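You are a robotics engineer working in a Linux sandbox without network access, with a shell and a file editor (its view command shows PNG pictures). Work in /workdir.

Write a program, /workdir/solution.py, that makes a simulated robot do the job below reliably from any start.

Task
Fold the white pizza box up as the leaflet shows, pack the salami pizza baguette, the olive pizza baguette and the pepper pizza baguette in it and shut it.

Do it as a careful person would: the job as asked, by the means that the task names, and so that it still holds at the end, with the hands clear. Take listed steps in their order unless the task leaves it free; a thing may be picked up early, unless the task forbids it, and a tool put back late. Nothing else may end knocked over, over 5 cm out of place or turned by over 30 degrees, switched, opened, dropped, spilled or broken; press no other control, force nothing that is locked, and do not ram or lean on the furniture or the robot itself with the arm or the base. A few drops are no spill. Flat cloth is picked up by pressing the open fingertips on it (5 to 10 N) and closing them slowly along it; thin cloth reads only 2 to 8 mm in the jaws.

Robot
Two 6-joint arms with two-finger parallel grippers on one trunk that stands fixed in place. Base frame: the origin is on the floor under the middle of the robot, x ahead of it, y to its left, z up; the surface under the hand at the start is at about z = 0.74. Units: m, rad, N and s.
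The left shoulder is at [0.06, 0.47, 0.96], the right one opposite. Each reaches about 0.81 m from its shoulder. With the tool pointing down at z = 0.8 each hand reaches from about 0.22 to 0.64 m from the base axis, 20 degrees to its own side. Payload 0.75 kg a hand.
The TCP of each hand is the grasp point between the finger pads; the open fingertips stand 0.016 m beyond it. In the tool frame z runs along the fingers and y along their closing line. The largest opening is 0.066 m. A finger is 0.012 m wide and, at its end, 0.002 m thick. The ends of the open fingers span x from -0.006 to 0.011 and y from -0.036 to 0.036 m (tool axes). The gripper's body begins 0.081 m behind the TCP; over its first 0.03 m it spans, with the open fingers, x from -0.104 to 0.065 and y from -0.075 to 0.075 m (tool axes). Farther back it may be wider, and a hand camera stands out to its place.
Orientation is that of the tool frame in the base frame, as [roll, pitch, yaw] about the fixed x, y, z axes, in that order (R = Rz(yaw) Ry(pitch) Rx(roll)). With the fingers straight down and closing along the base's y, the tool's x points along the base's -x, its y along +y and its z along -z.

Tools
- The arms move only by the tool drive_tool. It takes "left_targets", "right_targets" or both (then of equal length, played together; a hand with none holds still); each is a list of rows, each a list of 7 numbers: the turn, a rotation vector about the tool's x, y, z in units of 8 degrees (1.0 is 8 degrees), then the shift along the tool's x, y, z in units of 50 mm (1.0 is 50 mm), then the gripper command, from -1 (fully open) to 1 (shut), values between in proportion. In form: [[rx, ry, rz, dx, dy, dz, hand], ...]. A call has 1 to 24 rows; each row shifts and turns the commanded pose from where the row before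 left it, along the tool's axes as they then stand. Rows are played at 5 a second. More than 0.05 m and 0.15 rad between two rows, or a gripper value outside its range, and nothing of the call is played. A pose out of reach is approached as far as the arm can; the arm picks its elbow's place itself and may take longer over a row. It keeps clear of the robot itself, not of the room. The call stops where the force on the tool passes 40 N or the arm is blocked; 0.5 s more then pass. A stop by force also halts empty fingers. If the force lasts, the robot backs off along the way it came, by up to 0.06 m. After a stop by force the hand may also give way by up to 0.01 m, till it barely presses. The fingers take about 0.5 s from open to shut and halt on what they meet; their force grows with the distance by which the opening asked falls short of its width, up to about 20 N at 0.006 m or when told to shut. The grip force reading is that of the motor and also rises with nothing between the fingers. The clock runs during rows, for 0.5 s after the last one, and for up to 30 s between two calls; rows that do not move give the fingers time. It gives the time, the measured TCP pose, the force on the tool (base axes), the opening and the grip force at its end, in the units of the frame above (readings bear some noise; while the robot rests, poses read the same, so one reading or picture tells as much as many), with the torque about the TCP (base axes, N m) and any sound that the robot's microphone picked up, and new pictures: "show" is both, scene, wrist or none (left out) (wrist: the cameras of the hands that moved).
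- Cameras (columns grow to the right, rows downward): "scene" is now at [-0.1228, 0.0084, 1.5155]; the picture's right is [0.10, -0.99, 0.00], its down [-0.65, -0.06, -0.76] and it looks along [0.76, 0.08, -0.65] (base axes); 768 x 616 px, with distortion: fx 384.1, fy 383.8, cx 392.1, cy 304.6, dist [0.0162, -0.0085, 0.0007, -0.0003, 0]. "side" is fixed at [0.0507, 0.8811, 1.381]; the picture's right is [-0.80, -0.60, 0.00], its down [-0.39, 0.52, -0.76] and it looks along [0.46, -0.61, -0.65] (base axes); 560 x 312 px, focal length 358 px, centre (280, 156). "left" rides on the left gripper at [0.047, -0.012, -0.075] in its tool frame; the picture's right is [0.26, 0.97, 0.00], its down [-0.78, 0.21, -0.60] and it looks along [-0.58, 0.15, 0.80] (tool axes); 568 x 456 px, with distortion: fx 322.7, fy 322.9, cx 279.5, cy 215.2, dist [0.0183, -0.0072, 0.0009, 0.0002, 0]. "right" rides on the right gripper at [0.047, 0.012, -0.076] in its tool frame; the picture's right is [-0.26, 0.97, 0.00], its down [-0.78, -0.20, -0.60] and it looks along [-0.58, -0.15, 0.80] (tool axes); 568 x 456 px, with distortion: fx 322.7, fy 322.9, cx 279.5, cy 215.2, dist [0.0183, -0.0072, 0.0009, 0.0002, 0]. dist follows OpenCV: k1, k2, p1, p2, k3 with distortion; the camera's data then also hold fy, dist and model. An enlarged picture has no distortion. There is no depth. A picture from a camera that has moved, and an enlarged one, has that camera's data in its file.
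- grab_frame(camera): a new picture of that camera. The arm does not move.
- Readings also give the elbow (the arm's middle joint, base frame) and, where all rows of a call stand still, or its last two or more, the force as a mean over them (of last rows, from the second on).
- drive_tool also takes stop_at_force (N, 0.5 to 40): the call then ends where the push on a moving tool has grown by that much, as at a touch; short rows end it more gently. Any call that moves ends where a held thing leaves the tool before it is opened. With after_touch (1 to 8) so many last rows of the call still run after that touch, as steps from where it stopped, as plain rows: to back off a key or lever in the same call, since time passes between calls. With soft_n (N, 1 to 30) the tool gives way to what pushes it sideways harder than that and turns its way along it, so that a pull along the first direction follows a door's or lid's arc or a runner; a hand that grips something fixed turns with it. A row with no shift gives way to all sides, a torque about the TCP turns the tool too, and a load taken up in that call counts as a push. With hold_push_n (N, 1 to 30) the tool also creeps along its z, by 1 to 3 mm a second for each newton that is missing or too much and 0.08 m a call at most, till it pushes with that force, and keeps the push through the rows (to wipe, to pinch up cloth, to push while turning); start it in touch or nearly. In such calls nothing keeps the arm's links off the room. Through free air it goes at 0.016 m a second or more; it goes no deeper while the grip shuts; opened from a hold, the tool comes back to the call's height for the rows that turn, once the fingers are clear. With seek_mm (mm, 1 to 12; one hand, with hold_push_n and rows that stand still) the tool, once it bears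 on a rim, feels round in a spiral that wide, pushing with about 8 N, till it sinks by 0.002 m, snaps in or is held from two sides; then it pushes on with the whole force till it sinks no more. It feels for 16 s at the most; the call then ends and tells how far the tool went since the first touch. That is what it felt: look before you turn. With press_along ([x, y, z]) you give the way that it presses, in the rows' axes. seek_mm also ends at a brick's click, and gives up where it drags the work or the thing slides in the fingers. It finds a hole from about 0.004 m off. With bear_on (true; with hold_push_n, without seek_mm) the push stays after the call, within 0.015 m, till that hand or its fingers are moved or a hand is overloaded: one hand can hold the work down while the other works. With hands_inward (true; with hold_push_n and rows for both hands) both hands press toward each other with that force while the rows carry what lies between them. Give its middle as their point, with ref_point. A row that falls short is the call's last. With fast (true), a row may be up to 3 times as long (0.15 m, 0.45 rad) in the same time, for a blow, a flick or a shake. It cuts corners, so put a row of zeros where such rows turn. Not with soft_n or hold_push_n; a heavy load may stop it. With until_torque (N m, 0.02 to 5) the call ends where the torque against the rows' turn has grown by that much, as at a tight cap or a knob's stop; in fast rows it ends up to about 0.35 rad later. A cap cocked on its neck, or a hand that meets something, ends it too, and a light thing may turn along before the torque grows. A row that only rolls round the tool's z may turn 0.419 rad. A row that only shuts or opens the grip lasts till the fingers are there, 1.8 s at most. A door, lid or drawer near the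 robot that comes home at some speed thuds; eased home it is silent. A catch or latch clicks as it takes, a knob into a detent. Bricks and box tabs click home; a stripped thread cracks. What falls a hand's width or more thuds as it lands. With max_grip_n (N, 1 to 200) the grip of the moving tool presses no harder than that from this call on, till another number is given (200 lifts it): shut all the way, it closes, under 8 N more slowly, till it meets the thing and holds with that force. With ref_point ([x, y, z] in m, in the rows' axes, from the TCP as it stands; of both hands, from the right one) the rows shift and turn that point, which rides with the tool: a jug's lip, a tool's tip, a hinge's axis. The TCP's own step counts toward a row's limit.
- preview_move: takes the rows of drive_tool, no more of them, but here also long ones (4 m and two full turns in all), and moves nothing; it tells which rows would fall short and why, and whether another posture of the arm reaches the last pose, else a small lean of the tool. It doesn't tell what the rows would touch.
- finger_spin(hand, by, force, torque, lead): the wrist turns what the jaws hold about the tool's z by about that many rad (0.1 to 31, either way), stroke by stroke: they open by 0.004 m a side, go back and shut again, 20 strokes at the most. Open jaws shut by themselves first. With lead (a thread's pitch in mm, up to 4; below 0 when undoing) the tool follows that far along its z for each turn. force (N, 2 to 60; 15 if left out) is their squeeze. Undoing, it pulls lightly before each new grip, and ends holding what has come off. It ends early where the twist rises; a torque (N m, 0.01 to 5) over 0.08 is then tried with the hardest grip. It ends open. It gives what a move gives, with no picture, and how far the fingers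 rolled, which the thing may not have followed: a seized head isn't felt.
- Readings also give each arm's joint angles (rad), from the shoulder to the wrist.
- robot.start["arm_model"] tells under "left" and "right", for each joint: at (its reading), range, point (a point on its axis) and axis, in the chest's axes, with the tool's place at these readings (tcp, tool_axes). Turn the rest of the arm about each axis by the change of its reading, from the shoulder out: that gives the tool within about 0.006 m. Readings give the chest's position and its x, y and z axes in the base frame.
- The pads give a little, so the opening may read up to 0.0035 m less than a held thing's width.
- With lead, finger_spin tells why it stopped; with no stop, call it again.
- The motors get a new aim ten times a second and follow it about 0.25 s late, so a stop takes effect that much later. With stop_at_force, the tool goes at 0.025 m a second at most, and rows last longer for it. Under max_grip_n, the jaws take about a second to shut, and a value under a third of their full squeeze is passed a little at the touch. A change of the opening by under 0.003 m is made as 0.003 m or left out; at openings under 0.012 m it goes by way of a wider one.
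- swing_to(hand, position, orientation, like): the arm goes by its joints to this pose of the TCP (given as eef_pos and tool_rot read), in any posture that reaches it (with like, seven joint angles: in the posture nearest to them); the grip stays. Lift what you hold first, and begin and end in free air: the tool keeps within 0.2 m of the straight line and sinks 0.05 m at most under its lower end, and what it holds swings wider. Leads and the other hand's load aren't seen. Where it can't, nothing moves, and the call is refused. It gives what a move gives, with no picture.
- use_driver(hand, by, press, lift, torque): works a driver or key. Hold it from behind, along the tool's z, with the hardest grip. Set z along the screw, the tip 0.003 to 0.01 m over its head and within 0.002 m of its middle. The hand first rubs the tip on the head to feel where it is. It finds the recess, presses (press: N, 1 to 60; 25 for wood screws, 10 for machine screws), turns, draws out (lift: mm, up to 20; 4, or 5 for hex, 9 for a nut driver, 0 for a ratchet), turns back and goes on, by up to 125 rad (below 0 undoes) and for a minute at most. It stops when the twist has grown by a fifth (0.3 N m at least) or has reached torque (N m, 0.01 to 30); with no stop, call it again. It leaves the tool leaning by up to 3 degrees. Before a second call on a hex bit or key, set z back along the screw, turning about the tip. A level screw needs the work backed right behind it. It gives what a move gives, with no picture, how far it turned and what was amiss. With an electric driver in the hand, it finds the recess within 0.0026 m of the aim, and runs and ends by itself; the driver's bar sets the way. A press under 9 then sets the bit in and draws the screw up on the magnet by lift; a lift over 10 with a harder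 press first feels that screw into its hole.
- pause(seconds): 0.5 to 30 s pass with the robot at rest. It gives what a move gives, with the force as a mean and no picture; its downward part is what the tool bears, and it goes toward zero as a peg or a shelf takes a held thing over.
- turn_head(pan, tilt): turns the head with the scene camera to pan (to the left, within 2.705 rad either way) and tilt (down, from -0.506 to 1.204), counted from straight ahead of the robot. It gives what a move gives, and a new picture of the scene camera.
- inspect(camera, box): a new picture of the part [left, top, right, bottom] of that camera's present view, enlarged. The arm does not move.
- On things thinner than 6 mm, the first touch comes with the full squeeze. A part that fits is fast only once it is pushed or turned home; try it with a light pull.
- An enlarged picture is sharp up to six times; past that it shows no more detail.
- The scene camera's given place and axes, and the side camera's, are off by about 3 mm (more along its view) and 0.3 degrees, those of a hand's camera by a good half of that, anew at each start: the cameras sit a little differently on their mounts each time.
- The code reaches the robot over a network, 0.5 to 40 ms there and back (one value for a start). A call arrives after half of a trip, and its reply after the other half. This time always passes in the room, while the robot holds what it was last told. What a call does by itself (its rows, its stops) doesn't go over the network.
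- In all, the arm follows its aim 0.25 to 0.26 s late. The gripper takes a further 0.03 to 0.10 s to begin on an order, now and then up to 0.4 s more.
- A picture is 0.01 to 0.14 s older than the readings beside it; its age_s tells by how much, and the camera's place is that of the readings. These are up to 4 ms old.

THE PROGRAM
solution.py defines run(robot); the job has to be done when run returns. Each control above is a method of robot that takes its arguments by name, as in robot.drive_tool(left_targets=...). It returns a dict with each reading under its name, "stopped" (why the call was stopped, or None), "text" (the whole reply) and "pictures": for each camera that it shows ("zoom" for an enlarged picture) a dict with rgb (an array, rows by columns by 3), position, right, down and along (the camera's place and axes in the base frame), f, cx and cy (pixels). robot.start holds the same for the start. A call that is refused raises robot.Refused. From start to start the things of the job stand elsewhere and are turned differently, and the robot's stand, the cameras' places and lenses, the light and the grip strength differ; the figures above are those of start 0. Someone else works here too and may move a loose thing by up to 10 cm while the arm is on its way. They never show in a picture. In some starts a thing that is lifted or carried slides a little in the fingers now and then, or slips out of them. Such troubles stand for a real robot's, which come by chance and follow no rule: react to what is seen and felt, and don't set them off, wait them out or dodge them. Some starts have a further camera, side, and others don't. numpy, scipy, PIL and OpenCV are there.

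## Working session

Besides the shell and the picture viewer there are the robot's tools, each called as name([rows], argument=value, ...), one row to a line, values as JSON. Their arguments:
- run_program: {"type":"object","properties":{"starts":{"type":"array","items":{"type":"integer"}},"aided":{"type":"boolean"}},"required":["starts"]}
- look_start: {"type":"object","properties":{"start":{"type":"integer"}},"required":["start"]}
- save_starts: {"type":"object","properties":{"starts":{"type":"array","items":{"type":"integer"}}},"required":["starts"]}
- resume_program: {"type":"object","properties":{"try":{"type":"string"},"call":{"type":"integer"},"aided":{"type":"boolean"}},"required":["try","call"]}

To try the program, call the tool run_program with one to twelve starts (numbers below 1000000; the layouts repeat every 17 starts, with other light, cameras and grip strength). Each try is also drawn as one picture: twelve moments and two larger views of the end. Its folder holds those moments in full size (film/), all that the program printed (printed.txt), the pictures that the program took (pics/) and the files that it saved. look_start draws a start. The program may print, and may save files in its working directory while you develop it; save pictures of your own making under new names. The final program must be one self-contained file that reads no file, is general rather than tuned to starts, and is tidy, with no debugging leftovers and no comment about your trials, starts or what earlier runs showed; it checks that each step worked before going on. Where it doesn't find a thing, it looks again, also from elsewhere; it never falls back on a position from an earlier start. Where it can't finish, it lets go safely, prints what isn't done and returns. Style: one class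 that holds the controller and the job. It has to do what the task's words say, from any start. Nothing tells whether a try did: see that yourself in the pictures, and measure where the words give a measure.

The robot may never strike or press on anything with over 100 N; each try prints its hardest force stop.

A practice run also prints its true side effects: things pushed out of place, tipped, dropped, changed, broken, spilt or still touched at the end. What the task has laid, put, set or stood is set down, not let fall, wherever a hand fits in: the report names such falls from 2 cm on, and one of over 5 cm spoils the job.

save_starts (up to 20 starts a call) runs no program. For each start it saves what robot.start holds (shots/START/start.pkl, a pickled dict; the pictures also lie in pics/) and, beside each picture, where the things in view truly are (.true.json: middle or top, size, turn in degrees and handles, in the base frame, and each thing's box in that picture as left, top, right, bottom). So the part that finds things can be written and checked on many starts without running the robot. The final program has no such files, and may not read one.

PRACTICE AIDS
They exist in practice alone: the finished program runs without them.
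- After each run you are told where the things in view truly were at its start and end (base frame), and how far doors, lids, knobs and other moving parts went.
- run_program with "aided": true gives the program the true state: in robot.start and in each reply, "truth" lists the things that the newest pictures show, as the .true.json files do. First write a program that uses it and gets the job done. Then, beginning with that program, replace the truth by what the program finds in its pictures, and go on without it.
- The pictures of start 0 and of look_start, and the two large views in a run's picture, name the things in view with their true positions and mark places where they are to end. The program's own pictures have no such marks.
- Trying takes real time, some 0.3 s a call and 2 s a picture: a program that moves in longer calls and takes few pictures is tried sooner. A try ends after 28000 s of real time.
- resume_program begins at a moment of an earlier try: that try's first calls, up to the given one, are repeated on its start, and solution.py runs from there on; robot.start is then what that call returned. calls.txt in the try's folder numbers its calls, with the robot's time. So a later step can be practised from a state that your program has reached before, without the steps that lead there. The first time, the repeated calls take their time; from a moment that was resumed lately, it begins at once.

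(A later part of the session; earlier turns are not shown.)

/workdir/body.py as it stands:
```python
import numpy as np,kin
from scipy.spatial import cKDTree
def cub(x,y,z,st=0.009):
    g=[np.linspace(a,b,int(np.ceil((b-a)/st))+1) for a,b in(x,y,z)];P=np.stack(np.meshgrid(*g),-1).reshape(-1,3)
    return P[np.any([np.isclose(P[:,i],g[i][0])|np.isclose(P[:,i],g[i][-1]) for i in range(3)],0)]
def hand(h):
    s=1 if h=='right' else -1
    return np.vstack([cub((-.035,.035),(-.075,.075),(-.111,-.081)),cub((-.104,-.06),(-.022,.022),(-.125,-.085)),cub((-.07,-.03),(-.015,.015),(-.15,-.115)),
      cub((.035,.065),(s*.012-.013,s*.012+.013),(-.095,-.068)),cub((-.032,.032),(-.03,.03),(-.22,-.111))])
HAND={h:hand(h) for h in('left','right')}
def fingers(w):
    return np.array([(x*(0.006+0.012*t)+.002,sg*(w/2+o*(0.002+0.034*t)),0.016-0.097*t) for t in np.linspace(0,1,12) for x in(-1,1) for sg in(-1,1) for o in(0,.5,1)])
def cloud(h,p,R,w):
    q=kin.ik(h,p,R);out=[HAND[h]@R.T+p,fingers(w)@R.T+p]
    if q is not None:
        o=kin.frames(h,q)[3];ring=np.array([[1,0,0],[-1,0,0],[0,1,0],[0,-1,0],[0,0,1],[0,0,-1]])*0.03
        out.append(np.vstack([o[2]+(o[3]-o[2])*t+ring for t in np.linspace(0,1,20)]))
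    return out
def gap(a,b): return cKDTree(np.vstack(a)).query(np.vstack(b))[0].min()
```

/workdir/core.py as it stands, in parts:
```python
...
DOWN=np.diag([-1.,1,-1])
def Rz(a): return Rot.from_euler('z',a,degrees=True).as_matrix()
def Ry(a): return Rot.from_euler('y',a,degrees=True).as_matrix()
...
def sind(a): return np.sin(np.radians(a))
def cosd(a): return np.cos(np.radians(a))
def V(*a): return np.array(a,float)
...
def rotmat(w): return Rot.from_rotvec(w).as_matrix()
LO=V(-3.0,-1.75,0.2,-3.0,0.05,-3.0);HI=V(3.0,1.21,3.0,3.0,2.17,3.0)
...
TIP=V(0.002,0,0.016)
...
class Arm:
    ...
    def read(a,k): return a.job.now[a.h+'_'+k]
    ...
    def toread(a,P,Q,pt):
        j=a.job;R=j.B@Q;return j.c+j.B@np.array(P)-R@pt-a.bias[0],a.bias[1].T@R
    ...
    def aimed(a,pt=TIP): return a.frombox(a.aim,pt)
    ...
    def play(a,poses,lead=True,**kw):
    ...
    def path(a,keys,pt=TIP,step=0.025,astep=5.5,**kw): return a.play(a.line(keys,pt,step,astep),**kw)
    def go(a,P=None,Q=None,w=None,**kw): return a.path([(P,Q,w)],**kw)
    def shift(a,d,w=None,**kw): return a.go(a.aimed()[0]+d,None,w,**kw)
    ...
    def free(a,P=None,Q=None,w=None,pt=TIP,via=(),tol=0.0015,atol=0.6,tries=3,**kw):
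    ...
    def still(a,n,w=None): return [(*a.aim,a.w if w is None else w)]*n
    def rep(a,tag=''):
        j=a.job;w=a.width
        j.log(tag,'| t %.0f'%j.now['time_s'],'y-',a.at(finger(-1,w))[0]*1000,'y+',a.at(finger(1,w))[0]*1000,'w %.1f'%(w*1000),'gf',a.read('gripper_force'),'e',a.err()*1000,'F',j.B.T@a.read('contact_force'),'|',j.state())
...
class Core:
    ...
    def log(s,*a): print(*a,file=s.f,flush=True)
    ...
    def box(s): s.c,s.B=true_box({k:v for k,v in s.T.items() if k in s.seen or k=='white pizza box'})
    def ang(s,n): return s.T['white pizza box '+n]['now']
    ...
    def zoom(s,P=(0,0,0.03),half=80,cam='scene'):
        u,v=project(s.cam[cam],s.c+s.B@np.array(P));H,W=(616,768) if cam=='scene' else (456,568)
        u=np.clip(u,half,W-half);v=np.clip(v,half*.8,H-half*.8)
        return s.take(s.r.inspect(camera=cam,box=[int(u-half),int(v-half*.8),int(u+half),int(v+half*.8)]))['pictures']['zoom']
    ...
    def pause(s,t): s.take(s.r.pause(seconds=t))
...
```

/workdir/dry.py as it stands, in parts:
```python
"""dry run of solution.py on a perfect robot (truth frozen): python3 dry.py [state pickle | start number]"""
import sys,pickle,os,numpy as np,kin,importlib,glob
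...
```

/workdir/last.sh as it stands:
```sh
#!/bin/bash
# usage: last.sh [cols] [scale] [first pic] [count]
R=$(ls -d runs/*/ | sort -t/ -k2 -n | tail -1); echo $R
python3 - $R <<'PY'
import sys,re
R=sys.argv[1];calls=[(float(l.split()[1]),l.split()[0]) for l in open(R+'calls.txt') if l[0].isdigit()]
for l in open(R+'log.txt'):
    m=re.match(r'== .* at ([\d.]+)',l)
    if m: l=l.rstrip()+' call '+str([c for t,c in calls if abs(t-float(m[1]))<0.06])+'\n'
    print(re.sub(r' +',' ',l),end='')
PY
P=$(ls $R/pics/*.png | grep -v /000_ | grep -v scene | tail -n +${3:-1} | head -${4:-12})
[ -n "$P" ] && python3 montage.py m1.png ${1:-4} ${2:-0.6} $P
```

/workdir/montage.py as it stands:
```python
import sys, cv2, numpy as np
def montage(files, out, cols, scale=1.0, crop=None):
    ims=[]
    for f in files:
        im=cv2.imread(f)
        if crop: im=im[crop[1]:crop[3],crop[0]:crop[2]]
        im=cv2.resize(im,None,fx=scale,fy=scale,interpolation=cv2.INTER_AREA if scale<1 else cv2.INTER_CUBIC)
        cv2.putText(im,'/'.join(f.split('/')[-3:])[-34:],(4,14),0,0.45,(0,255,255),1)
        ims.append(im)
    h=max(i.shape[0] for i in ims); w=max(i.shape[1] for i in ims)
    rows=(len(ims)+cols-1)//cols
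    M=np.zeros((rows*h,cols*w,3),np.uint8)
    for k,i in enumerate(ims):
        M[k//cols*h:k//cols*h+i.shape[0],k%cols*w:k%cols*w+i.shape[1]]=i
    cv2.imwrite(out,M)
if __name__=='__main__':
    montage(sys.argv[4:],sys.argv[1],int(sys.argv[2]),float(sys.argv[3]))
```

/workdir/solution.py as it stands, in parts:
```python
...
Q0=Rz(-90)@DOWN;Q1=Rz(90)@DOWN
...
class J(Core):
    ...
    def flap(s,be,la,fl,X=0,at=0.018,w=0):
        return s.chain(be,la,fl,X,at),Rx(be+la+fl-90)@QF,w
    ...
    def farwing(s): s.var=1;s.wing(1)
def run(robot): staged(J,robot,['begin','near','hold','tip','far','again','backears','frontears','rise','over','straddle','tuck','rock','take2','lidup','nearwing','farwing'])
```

resume_program(try="049_start2", call=205, aided=true)

```text
start 2: the program ran to its end; ended at 623 s after 56 calls; force stops 0; side effects: pizza carton front is still touched; pizza carton roll is still touched; pizza carton inner is still touched; picture: runs/052_start2/film.png
truly, at the start (base frame, m): white pizza box middle [0.461, 0.281, 0.741], turned -3.0 degrees; salami pizza baguette middle [0.536, -0.107, 0.754], turned 87.0 degrees; white pizza box inside top [0.461, 0.283, 0.743], turned -3.0 degrees; olive pizza baguette middle [0.456, -0.097, 0.754], turned 85.0 degrees; pepper pizza baguette middle [0.377, -0.086, 0.754], turned 83.0 degrees; white pizza box left side middle [0.33, 0.287, 0.741], turned to 0.0 degrees (shut 90.0, open 0.0); white pizza box front wall middle [0.455, 0.15, 0.741], turned to -0.0 degrees (shut 90.0, open 0.0); white pizza box left front ear middle [0.324, 0.155, 0.741], turned to -0.0 degrees (shut 90.0, open 0.0); white pizza box wall top middle [0.454, 0.122, 0.741], turned to -0.0 degrees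 (shut 90.0, open 0.0); white pizza box left back ear middle [0.336, 0.418, 0.741], turned to 0.0 degrees (shut 90.0, open 0.0); white pizza box back wall middle [0.467, 0.412, 0.741], turned to 0.0 degrees (shut 90.0, open 0.0); baking tray middle [0.456, -0.097, 0.746], turned 85.0 degrees; white pizza box inner wall middle [0.453, 0.095, 0.741], turned to 0.0 degrees (shut 90.0, open 0.0); white pizza box right side middle [0.592, 0.275, 0.741], turned to 0.0 degrees (shut 90.0, open 0.0); white pizza box right front ear middle [0.586, 0.143, 0.741], turned to -0.0 degrees (shut 90.0, open 0.0); white pizza box right back ear middle [0.598, 0.406, 0.741], turned to 0.0 degrees (shut 90.0, open 0.0)
truly, at the end (base frame, m): white pizza box middle [0.442, 0.139, 0.742], turned 6.0 degrees; salami pizza baguette middle [0.536, -0.107, 0.754], turned 87.0 degrees; white pizza box inside top [0.442, 0.141, 0.743], turned 6.0 degrees; olive pizza baguette middle [0.456, -0.097, 0.754], turned 85.0 degrees; pepper pizza baguette middle [0.377, -0.086, 0.754], turned 83.0 degrees; white pizza box left side middle [0.335, 0.129, 0.766], turned to 89.2 degrees (shut 90.0, open 0.0); white pizza box inner wall middle [0.451, 0.04, 0.767], turned to 89.9 degrees (shut 90.0, open 0.0); white pizza box front wall middle [0.452, 0.033, 0.766], turned to 89.4 degrees (shut 90.0, open 0.0); white pizza box wall top middle [0.452, 0.036, 0.791], turned to 89.3 degrees (shut 90.0, open 0.0); white pizza box lid flap middle [0.412, 0.442, 0.928], turned to -2.8 degrees (shut 90.0, open 0.0); white pizza box left back ear middle [0.353, 0.235, 0.766], turned to 89.4 degrees (shut 90.0, open 0.0); white pizza box right lid wing middle [0.525, 0.355, 0.859], turned to 85.2 degrees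 (shut 90.0, open 0.0); white pizza box right side middle [0.548, 0.15, 0.766], turned to 89.2 degrees (shut 90.0, open 0.0); white pizza box back wall middle [0.429, 0.265, 0.757], turned to 37.5 degrees (shut 90.0, open 0.0); white pizza box right back ear middle [0.511, 0.25, 0.766], turned to 89.4 degrees (shut 90.0, open 0.0); white pizza box lid middle [0.42, 0.356, 0.843], turned to 7.4 degrees (shut 90.0, open 0.0)
truly, parts that move: white pizza box left side turns from 90 (shut) to 0 (open) degrees: 0 at the start, 0 to 89.2 on the way, 89.2 at the end; white pizza box front wall turns from 90 (shut) to 0 (open) degrees: -0 at the start, -0 to 90.5 on the way, 89.4 at the end; white pizza box left front ear turns from 90 (shut) to 0 (open) degrees: -0 at the start, -0 to 90.8 on the way, 89.6 at the end; white pizza box wall top turns from 90 (shut) to 0 (open) degrees: -0 at the start, -0 to 89.3 on the way, 89.3 at the end; white pizza box left back ear turns from 90 (shut) to 0 (open) degrees: 0 at the start, 0 to 89.5 on the way, 89.4 at the end; white pizza box back wall turns from 90 (shut) to 0 (open) degrees: 0 at the start, -2 to 88.8 on the way, 37.5 at the end; white pizza box inner wall turns from 90 (shut) to 0 (open) degrees: 0 at the start, 0 to 96.9 on the way, 89.9 at the end; white pizza box right side turns from 90 (shut) to 0 (open) degrees: 0 at the start, 0 to 89.2 on the way, 89.2 at the end
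```

```bash
cd /workdir && ./last.sh 2 0.8 | cut -c1-250
```

```text
runs/052_start2/
resume (0.06000000000001421, '/workdir/runs/049_start2/state_471.7_0.4594_0.0917.pkl')
rolled | t 481 y- [-93.4 -42.5 75.7] y+ [-95.5 -42.5 76.3] w 2.2 gf 23.3 e [ -3.3 -2.5 -12.2] F [-8. -8.4 0.2] | box 3 -1 33 y3 t11 LS 89 RS 89 LF 90 LB 80 FW 89 WT 82 IW 97 BW -2 LID -1
under | t 483 y- [-37.2 351.8 39.3] y+ [-37.2 383.7 7.8] w 44.9 gf 0.3 e [2.8 2.6 1.6] F [2.9 3. 2.9] | box 4 -1 35 y4 t11 LS 89 LF 90 LB 80 FW 89 WT 82 IW 97 BW -2 LID -1 RW 1
off | t 487 y- [-94.1 -51.6 94.9] y+ [-124.5 -51.5 95.4] w 30.4 gf 0.0 e [ -2.8 -1.5 -12.8] F [ 5.6 9.6 -4.8] | box -1 -4 1 y4 t0 LS 89 LF 90 LB 80 FW 90 WT 82 IW 97 BW 1 LID 2 RW 1
anchor | t 494 y- [-32.9 -27.2 10.4] y+ [-32.9 -27.2 10.4] w 0.0 gf 17.7 e [-2.9 2.8 0.4] F [ 1.5 8.1 18.5] | box 3 4 2 y4 t0 LS 89 RS 89 LF 90 LB 80 FW 90 WT 85 IW 94 BW 1 LID 2
up | t 496 y- [-30.8 325.9 162. ] y+ [-31.2 352.1 125.1] w 45.2 gf 0.4 e [ 0.7 3.8 -0.5] F [ 5.7 4.6 -4.8] | box 2 4 5 y5 t2 LS 89 RS 89 LF 91 LB 80 FW 90 WT 86 IW 93 BW 13 LID 12 FL 1
pinched | t 498 y- [-31.4 348.7 128.5] y+ [-31.4 349.9 126.8] w 2.1 gf 23.4 e [0.3 2.1 0.8] F [-5.3 -5.8 1.9] | box 3 4 6 y4 t2 LS 89 RS 89 LF 91 LB 80 FW 90 WT 87 IW 93 BW 13 LID 12 FL 8
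up | t 505 y- [-30.1 18.5 262.3] y+ [-30.2 20.3 263.1] w 2.0 gf 23.1 e [ 9.9 4.9 12.4] F [-3.8 13.3 -6. ] | box 2 6 9 y6 t4 LS 89 RS 89 LF 90 LB 88 FW 89 WT 87 IW 92 BW 75 LID 38 FL -3
up | t 506 y- [-28. -12.3 250.7] y+ [-28.1 -10.6 251.8] w 2.0 gf 22.6 e [11.9 3.8 12.8] F [-3.8 16.5 -6.3] | box 2 6 9 y6 t4 LS 89 RS 89 LF 90 LB 89 FW 89 WT 87 IW 92 BW 87 LID 33 FL -1
held | t 527 y- [-28.7 -13.1 249. ] y+ [-28.8 -11.4 250. ] w 2.0 gf 23.1 e [11.3 3.1 11. ] F [ 2.5 4.8 -2.1] | box 4 5 8 y6 t3 LS 89 RS 89 LF 90 LB 90 FW 89 WT 88 IW 92 BW 89 LID 31 FL -1
back | t 530 y- [-35.6 215.7 255.2] y+ [-35.6 217.7 254.4] w 2.1 gf 23.0 e [4.4 3.4 9.1] F [ 7. -3. 1.9] | box 4 4 6 y6 t2 LS 89 RS 89 LF 90 LB 90 FW 89 WT 88 IW 92 BW 46 LID 21
let go | t 533 y- [-50.1 214.7 296.2] y+ [-50.7 252.1 282.1] w 40.0 gf 0.0 e [4.6 7.4 8.6] F [-0.3 -0.7 -5.9] | box 4 4 5 y6 t2 LS 89 RS 89 LF 90 LB 90 RB 90 FW 89 WT 88 IW 92 BW 41 LID 20
== lidup done at 532.9 call ['229']
pinched | t 542 y- [-126.4 221.5 175.3] y+ [-126.4 223.4 174.3] w 2.1 gf 22.9 e [ 2.1 -0. -0.2] F [ 1.4 -0.3 0.5] | box -1 -1 2 y6 t0 LS 89 RS 89 LF 90 LB 90 FW 89 WT 88 IW 92 BW 40 LID 19
spun | t 545 y- [-118.5 203.9 183.7] y+ [-120.1 205.1 183. ] w 2.2 gf 23.1 e [-0.5 0.1 -1.7] F [-8.9 4. 0.5] | box -1 -1 1 y6 t0 LS 89 RS 89 LF 90 LB 90 FW 89 WT 88 IW 92 BW 40 LID 21 LW 47
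spun | t 548 y- [-96.7 196.7 187.2] y+ [-98.8 196.4 187.4] w 2.1 gf 23.0 e [-1. -2.7 -0.6] F [-8.6 2.3 -1.9] | box 1 -2 1 y5 t0 LS 89 RS 89 LF 90 LB 90 FW 89 WT 88 IW 92 BW 41 LID 22 LW 98 FL -8
spun | t 550 y- [-79.8 219.6 177.4] y+ [-82.5 215.9 179.4] w 5.0 gf 22.4 e [-3.1 7.1 -3.1] F [-13.4 10.4 4.2] | box 3 -4 1 y5 t0 LS 89 RS 89 LF 90 LB 90 FW 89 WT 88 IW 92 BW 46 LID 10 LW 134 FL -13
held | t 571 y- [-77.2 218.2 178.6] y+ [-80. 214.3 180.7] w 5.2 gf 22.5 e [-0.5 5.5 -1.9] F [-5.2 7.1 4. ] | box 5 -6 1 y4 t0 LS 89 RS 89 LF 90 LB 90 FW 90 WT 88 IW 91 BW 51 LID 3 LW 135 FL -13
let go | t 577 y- [-92.1 226.4 248.3] y+ [-116. 228.1 247.4] w 23.9 gf 0.1 e [ 0.3 -0.3 -4.1] F [ 0.1 -1.4 -5.4] | box 2 -3 2 y6 t0 LS 89 RS 89 LF 90 LB 90 RB 90 FW 90 WT 88 IW 91 BW 36 LW 80 FL -2
== nearwing done at 577.0 call ['245']
pinched | t 589 y- [128. 253.6 153. ] y+ [128. 255.1 151.7] w 2.0 gf 23.3 e [-0.5 0.6 0.8] F [ 5.3 -0. -0.3] | box 0 0 2 y6 t0 LS 89 RS 89 LF 90 LB 89 FW 90 WT 88 IW 91 BW 36 LID 12 FL -1
spun | t 591 y- [118.4 237.9 166.3] y+ [120.1 239. 165.3] w 2.2 gf 23.2 e [0.4 0.2 0.5] F [12.7 1.4 0.4] | box 0 0 2 y6 t0 LS 89 RS 89 LF 90 LB 89 FW 89 WT 88 IW 91 BW 34 LID 15 RW 46 FL -1
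spun | t 594 y- [ 94.9 232.8 170. ] y+ [ 97.1 232.5 170.3] w 2.2 gf 23.1 e [-0.8 -1.2 0.9] F [11.7 -0.7 0.2] | box 0 0 2 y6 t0 LS 89 RS 89 LF 90 LB 89 FW 89 WT 88 IW 91 BW 32 LID 18 RW 98 FL -1
spun | t 596 y- [ 79.2 247.6 160.6] y+ [ 80.6 245.9 162.2] w 2.7 gf 23.3 e [1.8 3.2 0.9] F [10.7 1.5 -0.2] | box 1 -1 5 y5 t2 LS 89 RS 89 LF 91 LB 89 FW 90 WT 89 IW 90 BW 32 LID 14 RW 143 FL -17
held | t 617 y- [ 78.1 247.6 161.9] y+ [ 79.5 245.9 163.5] w 2.7 gf 22.6 e [0.6 3.1 2.1] F [ 4.2 -0.1 -1.3] | box 2 -1 6 y5 t2 LS 89 RS 89 LF 91 LB 89 FW 90 WT 89 IW 90 BW 32 LID 13 RW 143 FL -14
let go | t 623 y- [ 92.3 278.4 225.2] y+ [116.3 280. 224. ] w 24.1 gf 0.1 e [-0.1 3.8 -0.9] F [-0.8 0.4 -5.2] | box 1 -1 2 y6 t0 LS 89 RS 89 LF 90 LB 89 RB 89 FW 89 WT 89 IW 90 BW 38 RW 85 FL -3
== farwing done at 623.1 call ['261']
```

View /workdir/m1.png

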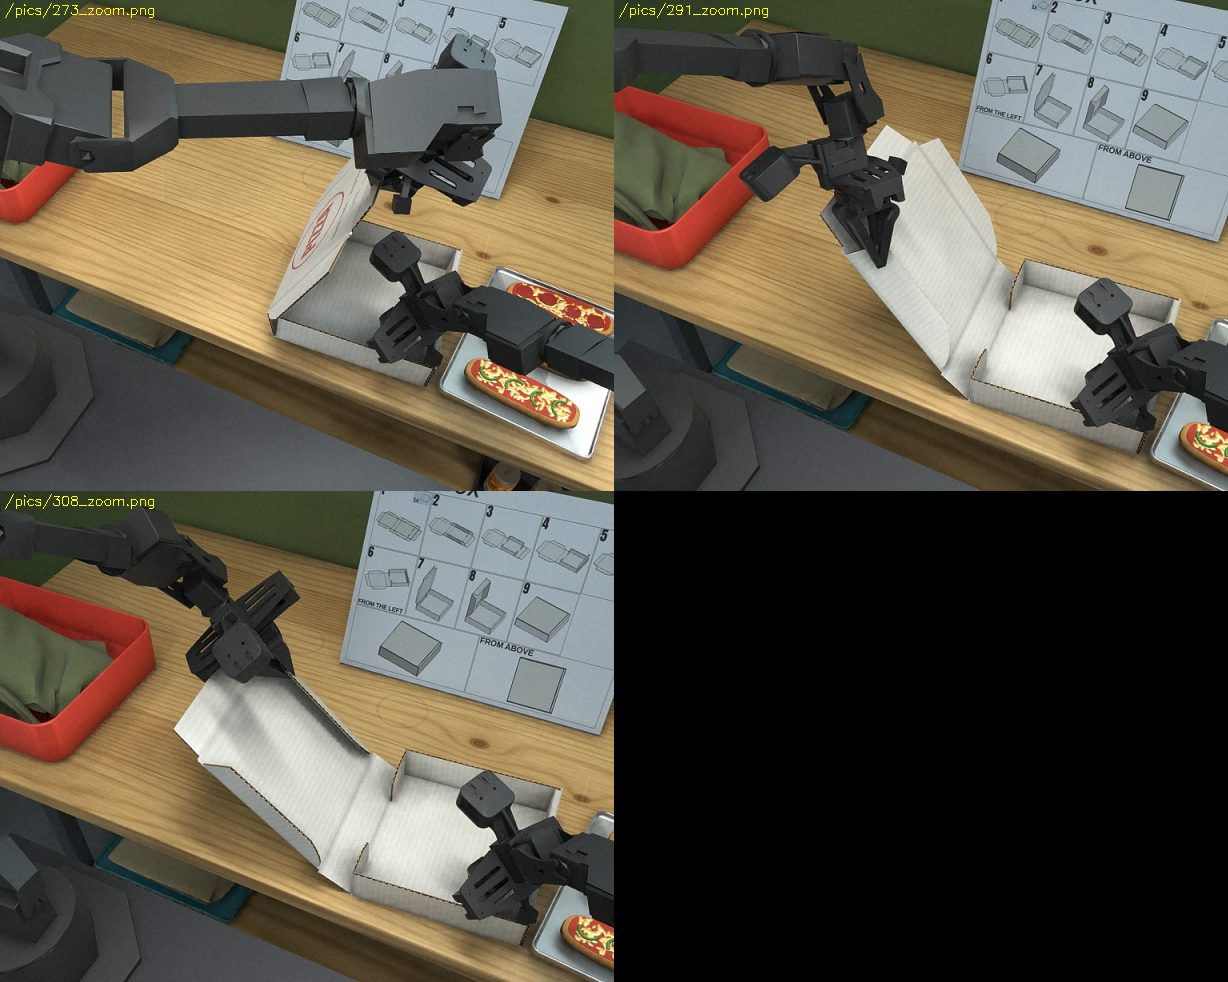

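```bash
cd /workdir
python3 - <<'E'
s=open('solution.py').read()
i=s.index("def run(robot)")
s=s[:i]+'''    def fold(s):
        a=s.L;X=0.02;be,la,fl=s.ang('back wall'),s.ang('lid'),s.ang('lid flap')
        a.free(*s.flap(be,la,fl,X,0.06,0.04),via=[s.flap(be,la,fl,X,0.09,0.04)]);a.free(*s.flap(be,la,fl,X,0.018,0.04))
        a.play(a.still(1,0.026)+a.still(1,0.013)+a.still(3,0));a.rep('pinched')
        pose=lambda t:s.flap(be+(20-be)*min(t/100,1),la+(3-la)*min(t/100,1),t,X)
        for t0 in (0,50,100):
            a.path([pose(t) for t in range(t0+5,t0+51,5)]);a.rep('bent')
        s.zoom((0,0.2,0.1),150);s.pause(20);a.rep('held')
        a.path([s.flap(20+(150-t)/3,3+(150-t)/6,t,X) for t in range(145,84,-5)]);a.play(a.still(2,0.03));a.shift(-a.aimed()[1][:,2]*0.05);a.rep('let go');s.box();s.zoom((0,0.2,0.1),150)
'''+s[i:]
s=s.replace("'farwing']","'farwing','fold']")
open('solution.py','w').write(s)
E
python3 dry.py 052:623.1
```

```text
['fold']
left [-31.  -4.  86. -70.  34. -93.] [ 43.  44. 128.  65.  93.  68.]
```

resume_program(try="052_start2", call=261, aided=true)

```text
start 2: the program ran to its end; ended at 669 s after 18 calls; force stops 0; side effects: pizza carton front is still touched; pizza carton roll is still touched; pizza carton inner is still touched; picture: runs/053_start2/film.png
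truly, at the start (base frame, m): white pizza box middle [0.461, 0.281, 0.741], turned -3.0 degrees; salami pizza baguette middle [0.536, -0.107, 0.754], turned 87.0 degrees; white pizza box inside top [0.461, 0.283, 0.743], turned -3.0 degrees; olive pizza baguette middle [0.456, -0.097, 0.754], turned 85.0 degrees; pepper pizza baguette middle [0.377, -0.086, 0.754], turned 83.0 degrees; white pizza box left side middle [0.33, 0.287, 0.741], turned to 0.0 degrees (shut 90.0, open 0.0); white pizza box front wall middle [0.455, 0.15, 0.741], turned to -0.0 degrees (shut 90.0, open 0.0); white pizza box left front ear middle [0.324, 0.155, 0.741], turned to -0.0 degrees (shut 90.0, open 0.0); white pizza box wall top middle [0.454, 0.122, 0.741], turned to -0.0 degrees (shut 90.0, open 0.0); white pizza box left back ear middle [0.336, 0.418, 0.741], turned to 0.0 degrees (shut 90.0, open 0.0); white pizza box back wall middle [0.467, 0.412, 0.741], turned to 0.0 degrees (shut 90.0, open 0.0); baking tray middle [0.456, -0.097, 0.746], turned 85.0 degrees; white pizza box inner wall middle [0.453, 0.095, 0.741], turned to 0.0 degrees (shut 90.0, open 0.0); white pizza box right side middle [0.592, 0.275, 0.741], turned to 0.0 degrees (shut 90.0, open 0.0); white pizza box right front ear middle [0.586, 0.143, 0.741], turned to -0.0 degrees (shut 90.0, open 0.0); white pizza box right back ear middle [0.598, 0.406, 0.741], turned to 0.0 degrees (shut 90.0, open 0.0)
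truly, at the end (base frame, m): white pizza box middle [0.443, 0.139, 0.742], turned 5.0 degrees; salami pizza baguette middle [0.536, -0.107, 0.754], turned 87.0 degrees; white pizza box inside top [0.443, 0.14, 0.743], turned 5.0 degrees; olive pizza baguette middle [0.456, -0.097, 0.754], turned 85.0 degrees; pepper pizza baguette middle [0.377, -0.086, 0.754], turned 83.0 degrees; white pizza box left side middle [0.336, 0.129, 0.766], turned to 89.2 degrees (shut 90.0, open 0.0); white pizza box inner wall middle [0.452, 0.039, 0.767], turned to 89.6 degrees (shut 90.0, open 0.0); white pizza box front wall middle [0.452, 0.032, 0.766], turned to 89.4 degrees (shut 90.0, open 0.0); white pizza box wall top middle [0.452, 0.035, 0.791], turned to 89.6 degrees (shut 90.0, open 0.0); white pizza box left back ear middle [0.355, 0.235, 0.766], turned to 89.4 degrees (shut 90.0, open 0.0); white pizza box right side middle [0.549, 0.148, 0.766], turned to 89.2 degrees (shut 90.0, open 0.0); white pizza box back wall middle [0.431, 0.269, 0.742], turned to -0.1 degrees (shut 90.0, open 0.0); white pizza box right back ear middle [0.513, 0.249, 0.766], turned to 89.4 degrees (shut 90.0, open 0.0); baking tray middle [0.456, -0.097, 0.746], turned 85.0 degrees; white pizza box lid middle [0.42, 0.394, 0.756], turned to 8.2 degrees (shut 90.0, open 0.0); white pizza box left lid wing middle [0.315, 0.385, 0.775], turned to 80.4 degrees (shut 90.0, open 0.0)
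truly, parts that move: white pizza box left side turns from 90 (shut) to 0 (open) degrees: 0 at the start, 0 to 89.2 on the way, 89.2 at the end; white pizza box front wall turns from 90 (shut) to 0 (open) degrees: -0 at the start, -0 to 90.5 on the way, 89.4 at the end; white pizza box left front ear turns from 90 (shut) to 0 (open) degrees: -0 at the start, -0 to 90.8 on the way, 89.6 at the end; white pizza box wall top turns from 90 (shut) to 0 (open) degrees: -0 at the start, -0 to 89.6 on the way, 89.6 at the end; white pizza box left back ear turns from 90 (shut) to 0 (open) degrees: 0 at the start, 0 to 89.5 on the way, 89.4 at the end; white pizza box back wall turns from 90 (shut) to 0 (open) degrees: 0 at the start, -2 to 88.8 on the way, -0.1 at the end; white pizza box inner wall turns from 90 (shut) to 0 (open) degrees: 0 at the start, 0 to 96.9 on the way, 89.6 at the end; white pizza box right side turns from 90 (shut) to 0 (open) degrees: 0 at the start, 0 to 89.2 on the way, 89.2 at the end
```

```bash
cd /workdir && ./last.sh 2 0.8 | cut -c1-250
```

```text
runs/053_start2/
resume (0.05999999999999339, '/workdir/runs/052_start2/state_623.1_0.5172_0.0974.pkl')
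pinched | t 635 y- [ 18.2 301.7 185.5] y+ [ 18.2 303. 184. ] w 2.0 gf 23.2 e [-1.8 0.5 -1.2] F [ 1.3 -1.4 -0.1] | box 0 -0 2 y6 t0 LS 89 RS 89 LF 90 LB 89 FW 89 WT 89 IW 90 BW 36 LID 8 RW 85 FL -1
bent | t 638 y- [ 21.1 315.4 157.7] y+ [ 21.1 317.5 157.4] w 2.2 gf 22.9 e [ 1.1 -2.5 1.8] F [-8.1 -0.3 0.1] | box 1 -0 2 y5 t0 LS 89 RS 89 LF 90 LB 89 FW 89 WT 89 IW 90 BW 25 LID 11 RW 85 FL 45
bent | t 640 y- [ 23.9 325.7 116.9] y+ [ 23.9 327.4 118. ] w 2.0 gf 22.9 e [ 3.9 -2.1 5.2] F [-4.3 5.6 2.1] | box 1 -1 2 y5 t0 LS 89 RS 89 LF 90 LB 89 FW 89 WT 89 IW 90 LID 12 LW 80 RW 85 FL 96
bent | t 643 y- [ 25.4 312.6 101.8] y+ [ 25.4 313. 103.8] w 2.0 gf 22.7 e [ 5.4 -7.8 3.4] F [-6.1 3.1 8.4] | box 1 -1 1 y5 t0 LS 89 RS 89 LF 90 LB 89 FW 89 WT 89 IW 90 LID 28 LW 80 RW 85 FL 141
held | t 664 y- [ 27.2 311.1 103.4] y+ [ 27.1 311.4 105.4] w 2.1 gf 23.3 e [ 7.1 -9.4 5. ] F [-4.5 3.2 8.7] | box 2 -1 1 y5 t0 LS 89 RS 89 LF 90 LB 89 FW 89 WT 89 IW 90 LID 29 LW 80 RW 85 FL 141
let go | t 669 y- [ 5.1 195.4 233.6] y+ [ 4.7 215. 256.3] w 30.0 gf 0.1 e [ 3.6 -2.7 3.6] F [ 0.1 0.9 -6.1] | box 1 -0 2 y5 t0 LS 89 RS 89 LF 90 LB 89 RB 89 FW 89 WT 90 IW 90 LID 8
== fold done at 668.6 call ['278', '279']
```

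View /workdir/m1.png

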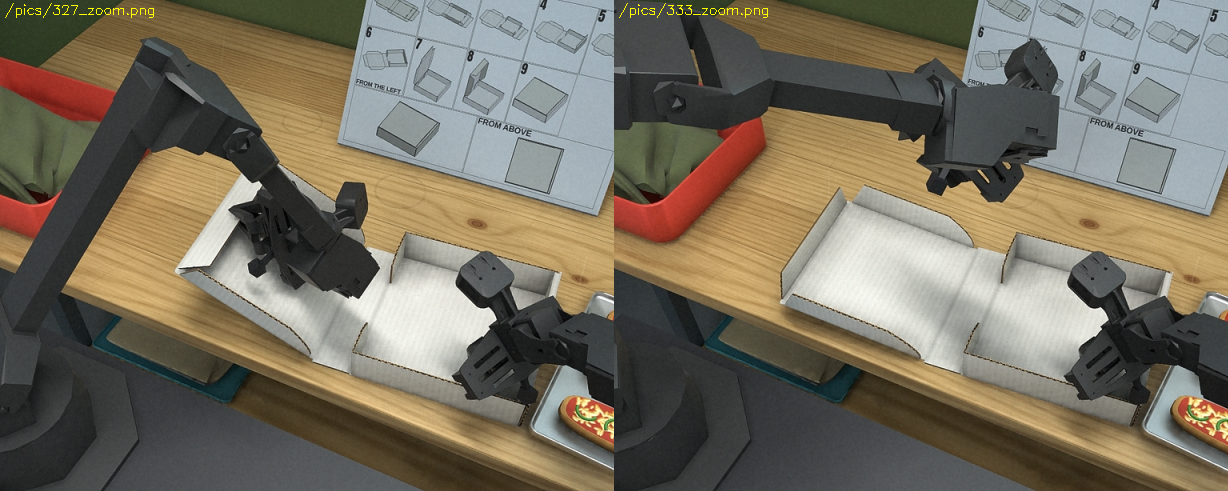

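```bash
cd /workdir
python3 - <<'E'
s=open('solution.py').read()
s=s.replace("s.flap(20+(150-t)/3,3+(150-t)/6,t,X) for t in range(145,84,-5)","s.flap(20+(150-t)*0.75,3+(150-t)/6,t,X) for t in range(145,84,-3)")
s=s.replace("s.zoom((0,0.2,0.1),150);s.pause(20);a.rep('held')\n        a.path([s.flap(20","s.pause(20);a.rep('held')\n        a.path([s.flap(20")
i=s.index("def run(robot)")
s=s[:i]+'''    def hold_pose(s,a,c,u,pitch,off):
        """grip of a baguette lying at c along u (box frame)"""
        if u@(s.B.T@(s.c-kin.SH[a.h])+c)<0: u=-u
        return c-u*off,Rz(np.degrees(np.arctan2(u[1],u[0])))@Ry(-pitch)@DOWN
    def can(s,a,P,Q):
        for dz in (0,0.08):
            p,R=a.toread(P+V(0,0,dz),Q,TIP);q=kin.ik(a.h,p,R)
            if q is None or (q<LO).any() or (q>HI).any() or np.linalg.norm(p-kin.L3*R[:,2]-kin.SH[a.h])>0.59: return False
        return True
    def way(s,a,c,u,slot):
        for pitch,off in ((0,0),(10,0),(18,0),(25,0),(25,0.012),(27,0.024))+(((33,0.025),) if a is s.L else ()):
            g=s.hold_pose(a,c,u,pitch,off),s.hold_pose(a,slot,V(0,1,0),pitch,off)
            if all(s.can(a,*x) for x in g): s.log('way',a.h,pitch,off);return g
    def park(s,a):
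        P=V(0.30,0.42,1.02) if a is s.L else V(0.33,-0.3,0.98)
        a.free(s.B.T@(P-s.c),s.B.T@(Q0 if a is s.L else Q1),via=[(a.aimed()[0]*V(1,1,0)+V(0,0,0.2),None,None)],tries=0)
    def move(s,a,g):
        (P,Q),(P2,Q2)=g;up=V(0,0,0.075)
        a.free(P+V(0,0,0.03),Q,0.066,via=[(P+V(0,0,0.13),Q,0.066)]);a.free(P,Q);a.rep('around')
        a.play(a.still(7,0),max_grip_n=4.5);a.rep('gripped')
        a.free(P2+V(0,0,0.028),Q2,via=[(P+up,Q,None),(P2+up,Q2,None)]);a.rep('above')
        a.free(P2+V(0,0,0.003),tries=1);a.shift(V(0,0,-0.004));a.rep('down');w=a.width+0.010
        a.play(a.still(4,w),max_grip_n=200);a.shift(V(0,0,0.09),step=0.015);a.rep('off')
    def bag(s,n):
        t=s.T[n+' pizza baguette'];c=s.B.T@(np.array(t['centre'])-s.c);c[2]=0.008
        return c,s.B.T@V(cosd(t['yaw']),sind(t['yaw']),0)
    def clear(s):
        s.R.shift(V(0,0,0.09));s.park(s.R);s.park(s.L);s.box()
    def pack(s):
        for n,X in (('salami',0.062),('olive',0),('pepper',-0.062)):
            slot=V(X,0.008,0.007);c,u=s.bag(n)
            g=s.way(s.R,c,u,slot)
            if g: s.move(s.R,g);s.park(s.R)
            else:
                g=s.way(s.L,c,u,slot)
                if not g:
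                    c0=V(-0.055,0,0.007);s.move(s.R,s.way(s.R,c,u,c0));s.park(s.R);c,u=(c0,V(0,1,0)) if DRY else s.bag(n);s.log(c*1000,u);g=s.way(s.L,c,u,slot)
                s.move(s.L,g);s.park(s.L)
            s.box();s.log(n,s.bag(n)[0]*1000,s.bag(n)[1]*100)
        s.zoom((0,0,0.03),150)
'''+s[i:]
s=s.replace("'fold']","'fold','clear','pack']")
open('solution.py','w').write(s)
E
python3 dry.py 052:623.1; grep way /tmp/dry/log.txt
```

```text
ERR
Traceback (most recent call last):
  File "/workdir/core.py", line 176, in staged
    getattr(j,n)();done.append(n)
    ~~~~~~~~~~~~^^
  File "/workdir/solution.py", line 233, in pack
    c0=V(-0.055,0,0.007);s.move(s.R,s.way(s.R,c,u,c0));s.park(s.R);c,u=(c0,V(0,1,0)) if DRY else s.bag(n);s.log(c*1000,u);g=s.way(s.L,c,u,slot)
                         ~~~~~~^^^^^^^^^^^^^^^^^^^^^^^
  File "/workdir/solution.py", line 214, in move
    (P,Q),(P2,Q2)=g;up=V(0,0,0.075)
    ^^^^^^^^^^^^^
TypeError: cannot unpack non-iterable NoneType object


['fold', 'clear']
left [-31. -21.  58. -70.  34. -93.] [ 55.  52. 128.  65. 123.  68.]
right [ 32.  -6.  48.  -0.  29. -58.] [ 59.  56. 109.   6.  77.   0.]
clear/hands 1; clear/park/hands 1;
    c0=V(-0.055,0,0.007);s.move(s.R,s.way(s.R,c,u,c0));s.park(s.R);c,u=(c0,V(0,1,0)) if DRY else s.bag(n);s.log(c*1000,u);g=s.way(s.L,c,u,slot)
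```

```bash
cd /workdir && python3 - <<'E'
s=open('solution.py').read()
s=s.replace("def hold_pose(s,a,c,u,pitch,off):","def hold_pose(s,a,c,u,pitch,off,roll):")
s=s.replace("return c-u*off,Rz(np.degrees(np.arctan2(u[1],u[0])))@Ry(-pitch)@DOWN","return c-u*off,rotmat(-u*np.sign(u[1])*np.radians(roll))@Rz(np.degrees(np.arctan2(u[1],u[0])))@Ry(-pitch)@DOWN")
s=s.replace("def way(s,a,c,u,slot):\n        for pitch,off in ((0,0),(10,0),(18,0),(25,0),(25,0.012),(27,0.024))+(((33,0.025),) if a is s.L else ()):\n            g=s.hold_pose(a,c,u,pitch,off),s.hold_pose(a,slot,V(0,1,0),pitch,off)",
"def way(s,a,c,u,slot,v=V(0,1,0)):\n        for pitch,off,roll in ((0,0,0),(10,0,0),(18,0,3),(25,0,5),(25,0.012,6),(27,0.024,7))+(((33,0.025,7),) if a is s.L else ()):\n            g=s.hold_pose(a,c,u,pitch,off,roll),s.hold_pose(a,slot,v,pitch,off,roll)")
s=s.replace("s.way(s.R,c,u,c0)","s.way(s.R,c,u,c0,V(0.15,0.989,0))").replace("c0=V(-0.055,0,0.007)","c0=V(-0.052,0,0.007)")
s=s.replace("s.R.shift(V(0,0,0.09));s.park(s.R);s.park(s.L);s.box()","s.park(s.L);s.R.shift(V(0,0,0.09));s.park(s.R);s.box()")
s=s.replace("via=[(a.aimed()[0]*V(1,1,0)+V(0,0,0.2),None,None)]","via=[(np.maximum(a.aimed()[0],V(-9,-9,0.2)),None,None)]").replace("P=V(0.30,0.42,1.02) if","P=V(0.30,0.42,1.06) if")
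open('solution.py','w').write(s)
E
python3 dry.py 052:623.1; grep way /tmp/dry/log.txt
```

```text
['fold', 'clear', 'pack']
left [ -31.  -21.   43.  -70.   25. -117.] [ 55.  64. 128.  67. 123.  68.]
right [ 29.  -6.  23.  -0.  16. -85.] [ 59.  64. 112.  48.  77.   0.]
pack/move/tray -25;
way right 27 0.024
way left 0 0
way left 33 0.025
way right 27 0.024
```

resume_program(try="052_start2", call=261, aided=true)

```text
start 2: the program ran to its end; ended at 709 s after 39 calls; force stops 0; side effects: none; picture: runs/054_start2/film.png
truly, at the start (base frame, m): white pizza box middle [0.461, 0.281, 0.741], turned -3.0 degrees; salami pizza baguette middle [0.536, -0.107, 0.754], turned 87.0 degrees; white pizza box inside top [0.461, 0.283, 0.743], turned -3.0 degrees; olive pizza baguette middle [0.456, -0.097, 0.754], turned 85.0 degrees; pepper pizza baguette middle [0.377, -0.086, 0.754], turned 83.0 degrees; white pizza box left side middle [0.33, 0.287, 0.741], turned to 0.0 degrees (shut 90.0, open 0.0); white pizza box front wall middle [0.455, 0.15, 0.741], turned to -0.0 degrees (shut 90.0, open 0.0); white pizza box left front ear middle [0.324, 0.155, 0.741], turned to -0.0 degrees (shut 90.0, open 0.0); white pizza box wall top middle [0.454, 0.122, 0.741], turned to -0.0 degrees (shut 90.0, open 0.0); white pizza box left back ear middle [0.336, 0.418, 0.741], turned to 0.0 degrees (shut 90.0, open 0.0); white pizza box back wall middle [0.467, 0.412, 0.741], turned to 0.0 degrees (shut 90.0, open 0.0); baking tray middle [0.456, -0.097, 0.746], turned 85.0 degrees; white pizza box inner wall middle [0.453, 0.095, 0.741], turned to 0.0 degrees (shut 90.0, open 0.0); white pizza box right side middle [0.592, 0.275, 0.741],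 turned to 0.0 degrees (shut 90.0, open 0.0); white pizza box right front ear middle [0.586, 0.143, 0.741], turned to -0.0 degrees (shut 90.0, open 0.0); white pizza box right back ear middle [0.598, 0.406, 0.741], turned to 0.0 degrees (shut 90.0, open 0.0)
truly, at the end (base frame, m): white pizza box middle [0.43, 0.131, 0.741], turned 1.0 degrees; salami pizza baguette middle [0.383, 0.13, 0.753], turned 86.0 degrees; white pizza box inside top [0.43, 0.132, 0.743], turned 1.0 degrees; olive pizza baguette middle [0.461, -0.097, 0.754], turned 85.0 degrees; pepper pizza baguette middle [0.382, -0.086, 0.754], turned 83.0 degrees; white pizza box left side middle [0.323, 0.128, 0.766], turned to 89.1 degrees (shut 90.0, open 0.0); white pizza box wall top middle [0.432, 0.027, 0.791], turned to 89.8 degrees (shut 90.0, open 0.0); white pizza box left front ear middle [0.355, 0.025, 0.766], turned to 89.6 degrees (shut 90.0, open 0.0); white pizza box inner wall middle [0.432, 0.031, 0.766], turned to 89.3 degrees (shut 90.0, open 0.0); white pizza box front wall middle [0.432, 0.024, 0.766], turned to 89.4 degrees (shut 90.0, open 0.0); white pizza box left back ear middle [0.348, 0.232, 0.766], turned to 89.4 degrees (shut 90.0, open 0.0); white pizza box right side middle [0.537, 0.133, 0.766], turned to 89.2 degrees (shut 90.0, open 0.0); white pizza box back wall middle [0.427, 0.262, 0.742], turned to 0.1 degrees (shut 90.0, open 0.0); white pizza box right back ear middle [0.507, 0.236, 0.766], turned to 89.4 degrees (shut 90.0, open 0.0); baking tray middle [0.461, -0.097, 0.746], turned 85.0 degrees; white pizza box left lid wing middle [0.318, 0.385, 0.776], turned to 80.3 degrees (shut 90.0, open 0.0)
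truly, parts that move: white pizza box left side turns from 90 (shut) to 0 (open) degrees: 0 at the start, 0 to 89.2 on the way, 89.1 at the end; white pizza box front wall turns from 90 (shut) to 0 (open) degrees: -0 at the start, -0 to 90.5 on the way, 89.4 at the end; white pizza box left front ear turns from 90 (shut) to 0 (open) degrees: -0 at the start, -0 to 90.8 on the way, 89.6 at the end; white pizza box wall top turns from 90 (shut) to 0 (open) degrees: -0 at the start, -0 to 89.8 on the way, 89.8 at the end; white pizza box left back ear turns from 90 (shut) to 0 (open) degrees: 0 at the start, 0 to 89.4 on the way, 89.4 at the end; white pizza box back wall turns from 90 (shut) to 0 (open) degrees: 0 at the start, -2.1 to 55.9 on the way, 0.1 at the end; white pizza box inner wall turns from 90 (shut) to 0 (open) degrees: 0 at the start, 0 to 89.9 on the way, 89.3 at the end; white pizza box right side turns from 90 (shut) to 0 (open) degrees: 0 at the start, 0 to 89.2 on the way, 89.2 at the end
ABORT out of reach right [386.9 113.5 955.3] None
```

```bash
cd /workdir && ./last.sh 2 0.8 | sed 's/LS 89.*IW 90//' | cut -c1-200
```

```text
runs/054_start2/
resume (0.05999999999999339, '/workdir/runs/052_start2/state_623.1_0.5172_0.0974.pkl')
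pinched | t 635 y- [ 18.7 301.1 185.5] y+ [ 18.7 302.4 184. ] w 2.0 gf 23.0 e [-1.3 -0.1 -1.2] F [ 5.9 1.9 -0.5] | box 0 -0 1 y6 t0  BW 36 LID 9 RW 85 FL -2
bent | t 638 y- [ 22.4 314.7 159.3] y+ [ 22.4 316.9 159. ] w 2.2 gf 23.1 e [ 2.4 -3.1 3.4] F [-7.8 -0.7 0. ] | box 1 -0 2 y5 t0  BW 26 LID 10 RW 85 FL 45
bent | t 641 y- [ 26.8 324.7 118.6] y+ [ 26.8 326.4 119.6] w 2.0 gf 22.7 e [ 6.8 -3.1 6.8] F [-5.2 6.8 3.1] | box 1 -1 2 y5 t0  LID 10 LW 80 RW 85 FL 95
bent | t 643 y- [ 27.8 312. 102.9] y+ [ 27.8 312.3 104.8] w 2.0 gf 22.4 e [ 7.8 -8.4 4.5] F [-5.2 1.7 6.3] | box 2 -1 1 y5 t0  LID 28 LW 80 RW 85 FL 141
held | t 664 y- [ 29. 310.8 104. ] y+ [ 28.9 311.1 106. ] w 2.0 gf 22.9 e [ 8.9 -9.6 5.6] F [-2.3 0.8 8.4] | box 2 -1 1 y4 t0  LID 29 LW 80 RW 85 FL 141
let go | t 670 y- [ 6.9 81.1 254.2] y+ [ 5.9 87.9 283.4] w 30.0 gf 0.1 e [ 5.1 -3.1 7.5] F [-7.1 13.3 -0.9] | box 2 -1 2 y5 t0 LS 89 RS 89 LF 90 LB 89 RB 89 FW 89 WT 90 IW 89 BW -1 LID 5
== fold done at 670.4 call ['277', '278']
== clear done at 683.9 call ['283']
way right 25 0.012
around | t 694 y- [ 110.4 -261.4 17.5] y+ [ 45.9 -252.5 10.4] w 65.4 gf 0.0 e [2.4 1.8 5.9] F [-0.6 -0.4 21.1] | box 0 0 1 y4 t0 LS 89 RS 89 LF 90 FW 89 WT 90 IW 89 LW 80 FL 82
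gripped | t 697 y- [ 100.2 -259.4 14.5] y+ [ 50.9 -253. 9.4] w 50.0 gf 5.7 e [-0.2 2.6 4. ] F [ 0.4 1.2 20.8] | box 0 0 1 y4 t0 LS 89 RS 89 LF 90 FW 89 WT 90 IW 89 LW 80 FL 82
above | t 704 y- [-31.6 -15.2 35.9] y+ [-80.6 -8.2 31. ] w 49.8 gf 4.9 e [-2.3 0.2 -1.6] F [-3.4 -4.5 -4.4] | box -1 0 1 y4 t0 LS 89 RS 89 LF 90 LB 89 RB 89 FW 89 WT 90 IW 89 LW 80
down | t 706 y- [-29. -13.7 13.5] y+ [-78. -6.5 8.2] w 49.8 gf 5.5 e [0.3 1.8 4.9] F [ -9.7 -15.4 10.3] | box -8 -1 1 y2 t0 LS 89 RS 89 LF 90 LB 89 RB 89 FW 89 WT 90 IW 89 LID 8
off | t 709 y- [-26. -17.5 89.3] y+ [-85. -9. 83.4] w 59.9 gf 0.1 e [-1.7 -1.4 -9.7] F [ 0.5 0.2 -5.5] | box -12 -2 1 y1 t0 LS 89 RS 89 LF 90 LB 89 RB 89 FW 89 WT 90 IW 89 LW 80
ABORT out of reach right [386.9 113.5 955.3] None
```

View /workdir/m1.png

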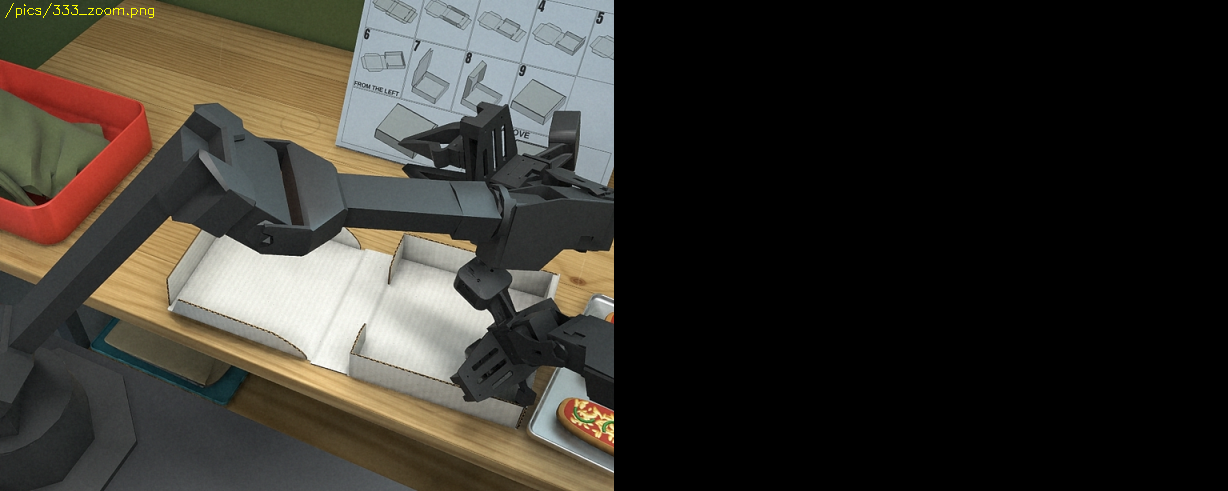

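```bash
cd /workdir && python3 - <<'E'
s=open('solution.py').read()
s=s.replace("pose=lambda t:s.flap(be+(20-be)*min(t/100,1),la+(3-la)*min(t/100,1),t,X)","pose=lambda t:s.flap(be+(42-be)*min(t/50,1),la+(13-la)*min(t/50,1),t,X)")
s=s.replace("a.path([s.flap(20+(150-t)*0.75,3+(150-t)/6,t,X) for t in range(145,84,-3)])","a.path([pose(t) for t in range(145,81,-3)])").replace("for t in range(t0+5,t0+51,5)]);a.rep('bent')","for t in range(t0+5,min(t0+51,146),5)]);a.rep('bent')")
s=s.replace("via=[(np.maximum(a.aimed()[0],V(-9,-9,0.2)),None,None)]","via=[(np.maximum(a.aimed()[0],V(-9,-9,0.11))+V(0,0,0.01),None,None)]")
open('solution.py','w').write(s)
E
python3 dry.py 052:623.1; grep way /tmp/dry/log.txt
```

```text
['fold', 'clear', 'pack']
left [ -31.  -21.   43.  -80.   25. -117.] [ 48.  64. 128.  67. 119.  51.]
right [ 29.  -6.  41.  -0.  16. -85.] [ 59.  64. 112.  48.  77.   0.]
fold/hands 13; pack/move/tray -25;
way right 27 0.024
way left 0 0
way left 33 0.025
way right 27 0.024
```

```bash
cd /workdir && python3 - <<'E'
s=open('solution.py').read()
i=s.index("    def move(s,a,g):");j=s.index("    def bag(s,n):")
s=s[:i]+'''    def move(s,a,g):
        (P,Q),(P2,Q2)=g;up=V(0,0,0.085);dz=V(0,0,0.006 if a is s.R else 0.001)
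        a.free(P+V(0,0,0.03),Q,0.066,via=[(P+V(0,0,0.12),Q,0.066)]);a.go(P+dz,step=0.008);a.rep('around')
        a.play(a.still(7,0),max_grip_n=4.5);a.rep('gripped')
        a.free(P2+V(0,0,0.03),Q2,via=[(P+up,Q,None),(P2+up,Q2,None)]);a.rep('above')
        a.go(P2+dz-V(0,0,0.001),step=0.006);a.rep('down');w=a.width+0.010
        a.play(a.still(4,w),max_grip_n=200);a.shift(V(0,0,0.085),step=0.015);a.rep('off')
'''+s[j:]
open('solution.py','w').write(s)
E
python3 dry.py 052:623.1
```

```text
['fold', 'clear', 'pack']
left [ -31.  -21.   44.  -80.   25. -116.] [ 48.  64. 128.  67. 119.  51.]
right [ 29.  -6.  41.  -0.  16. -83.] [ 59.  63. 112.  46.  77.   0.]
fold/hands 13; pack/move/tray -24;
```

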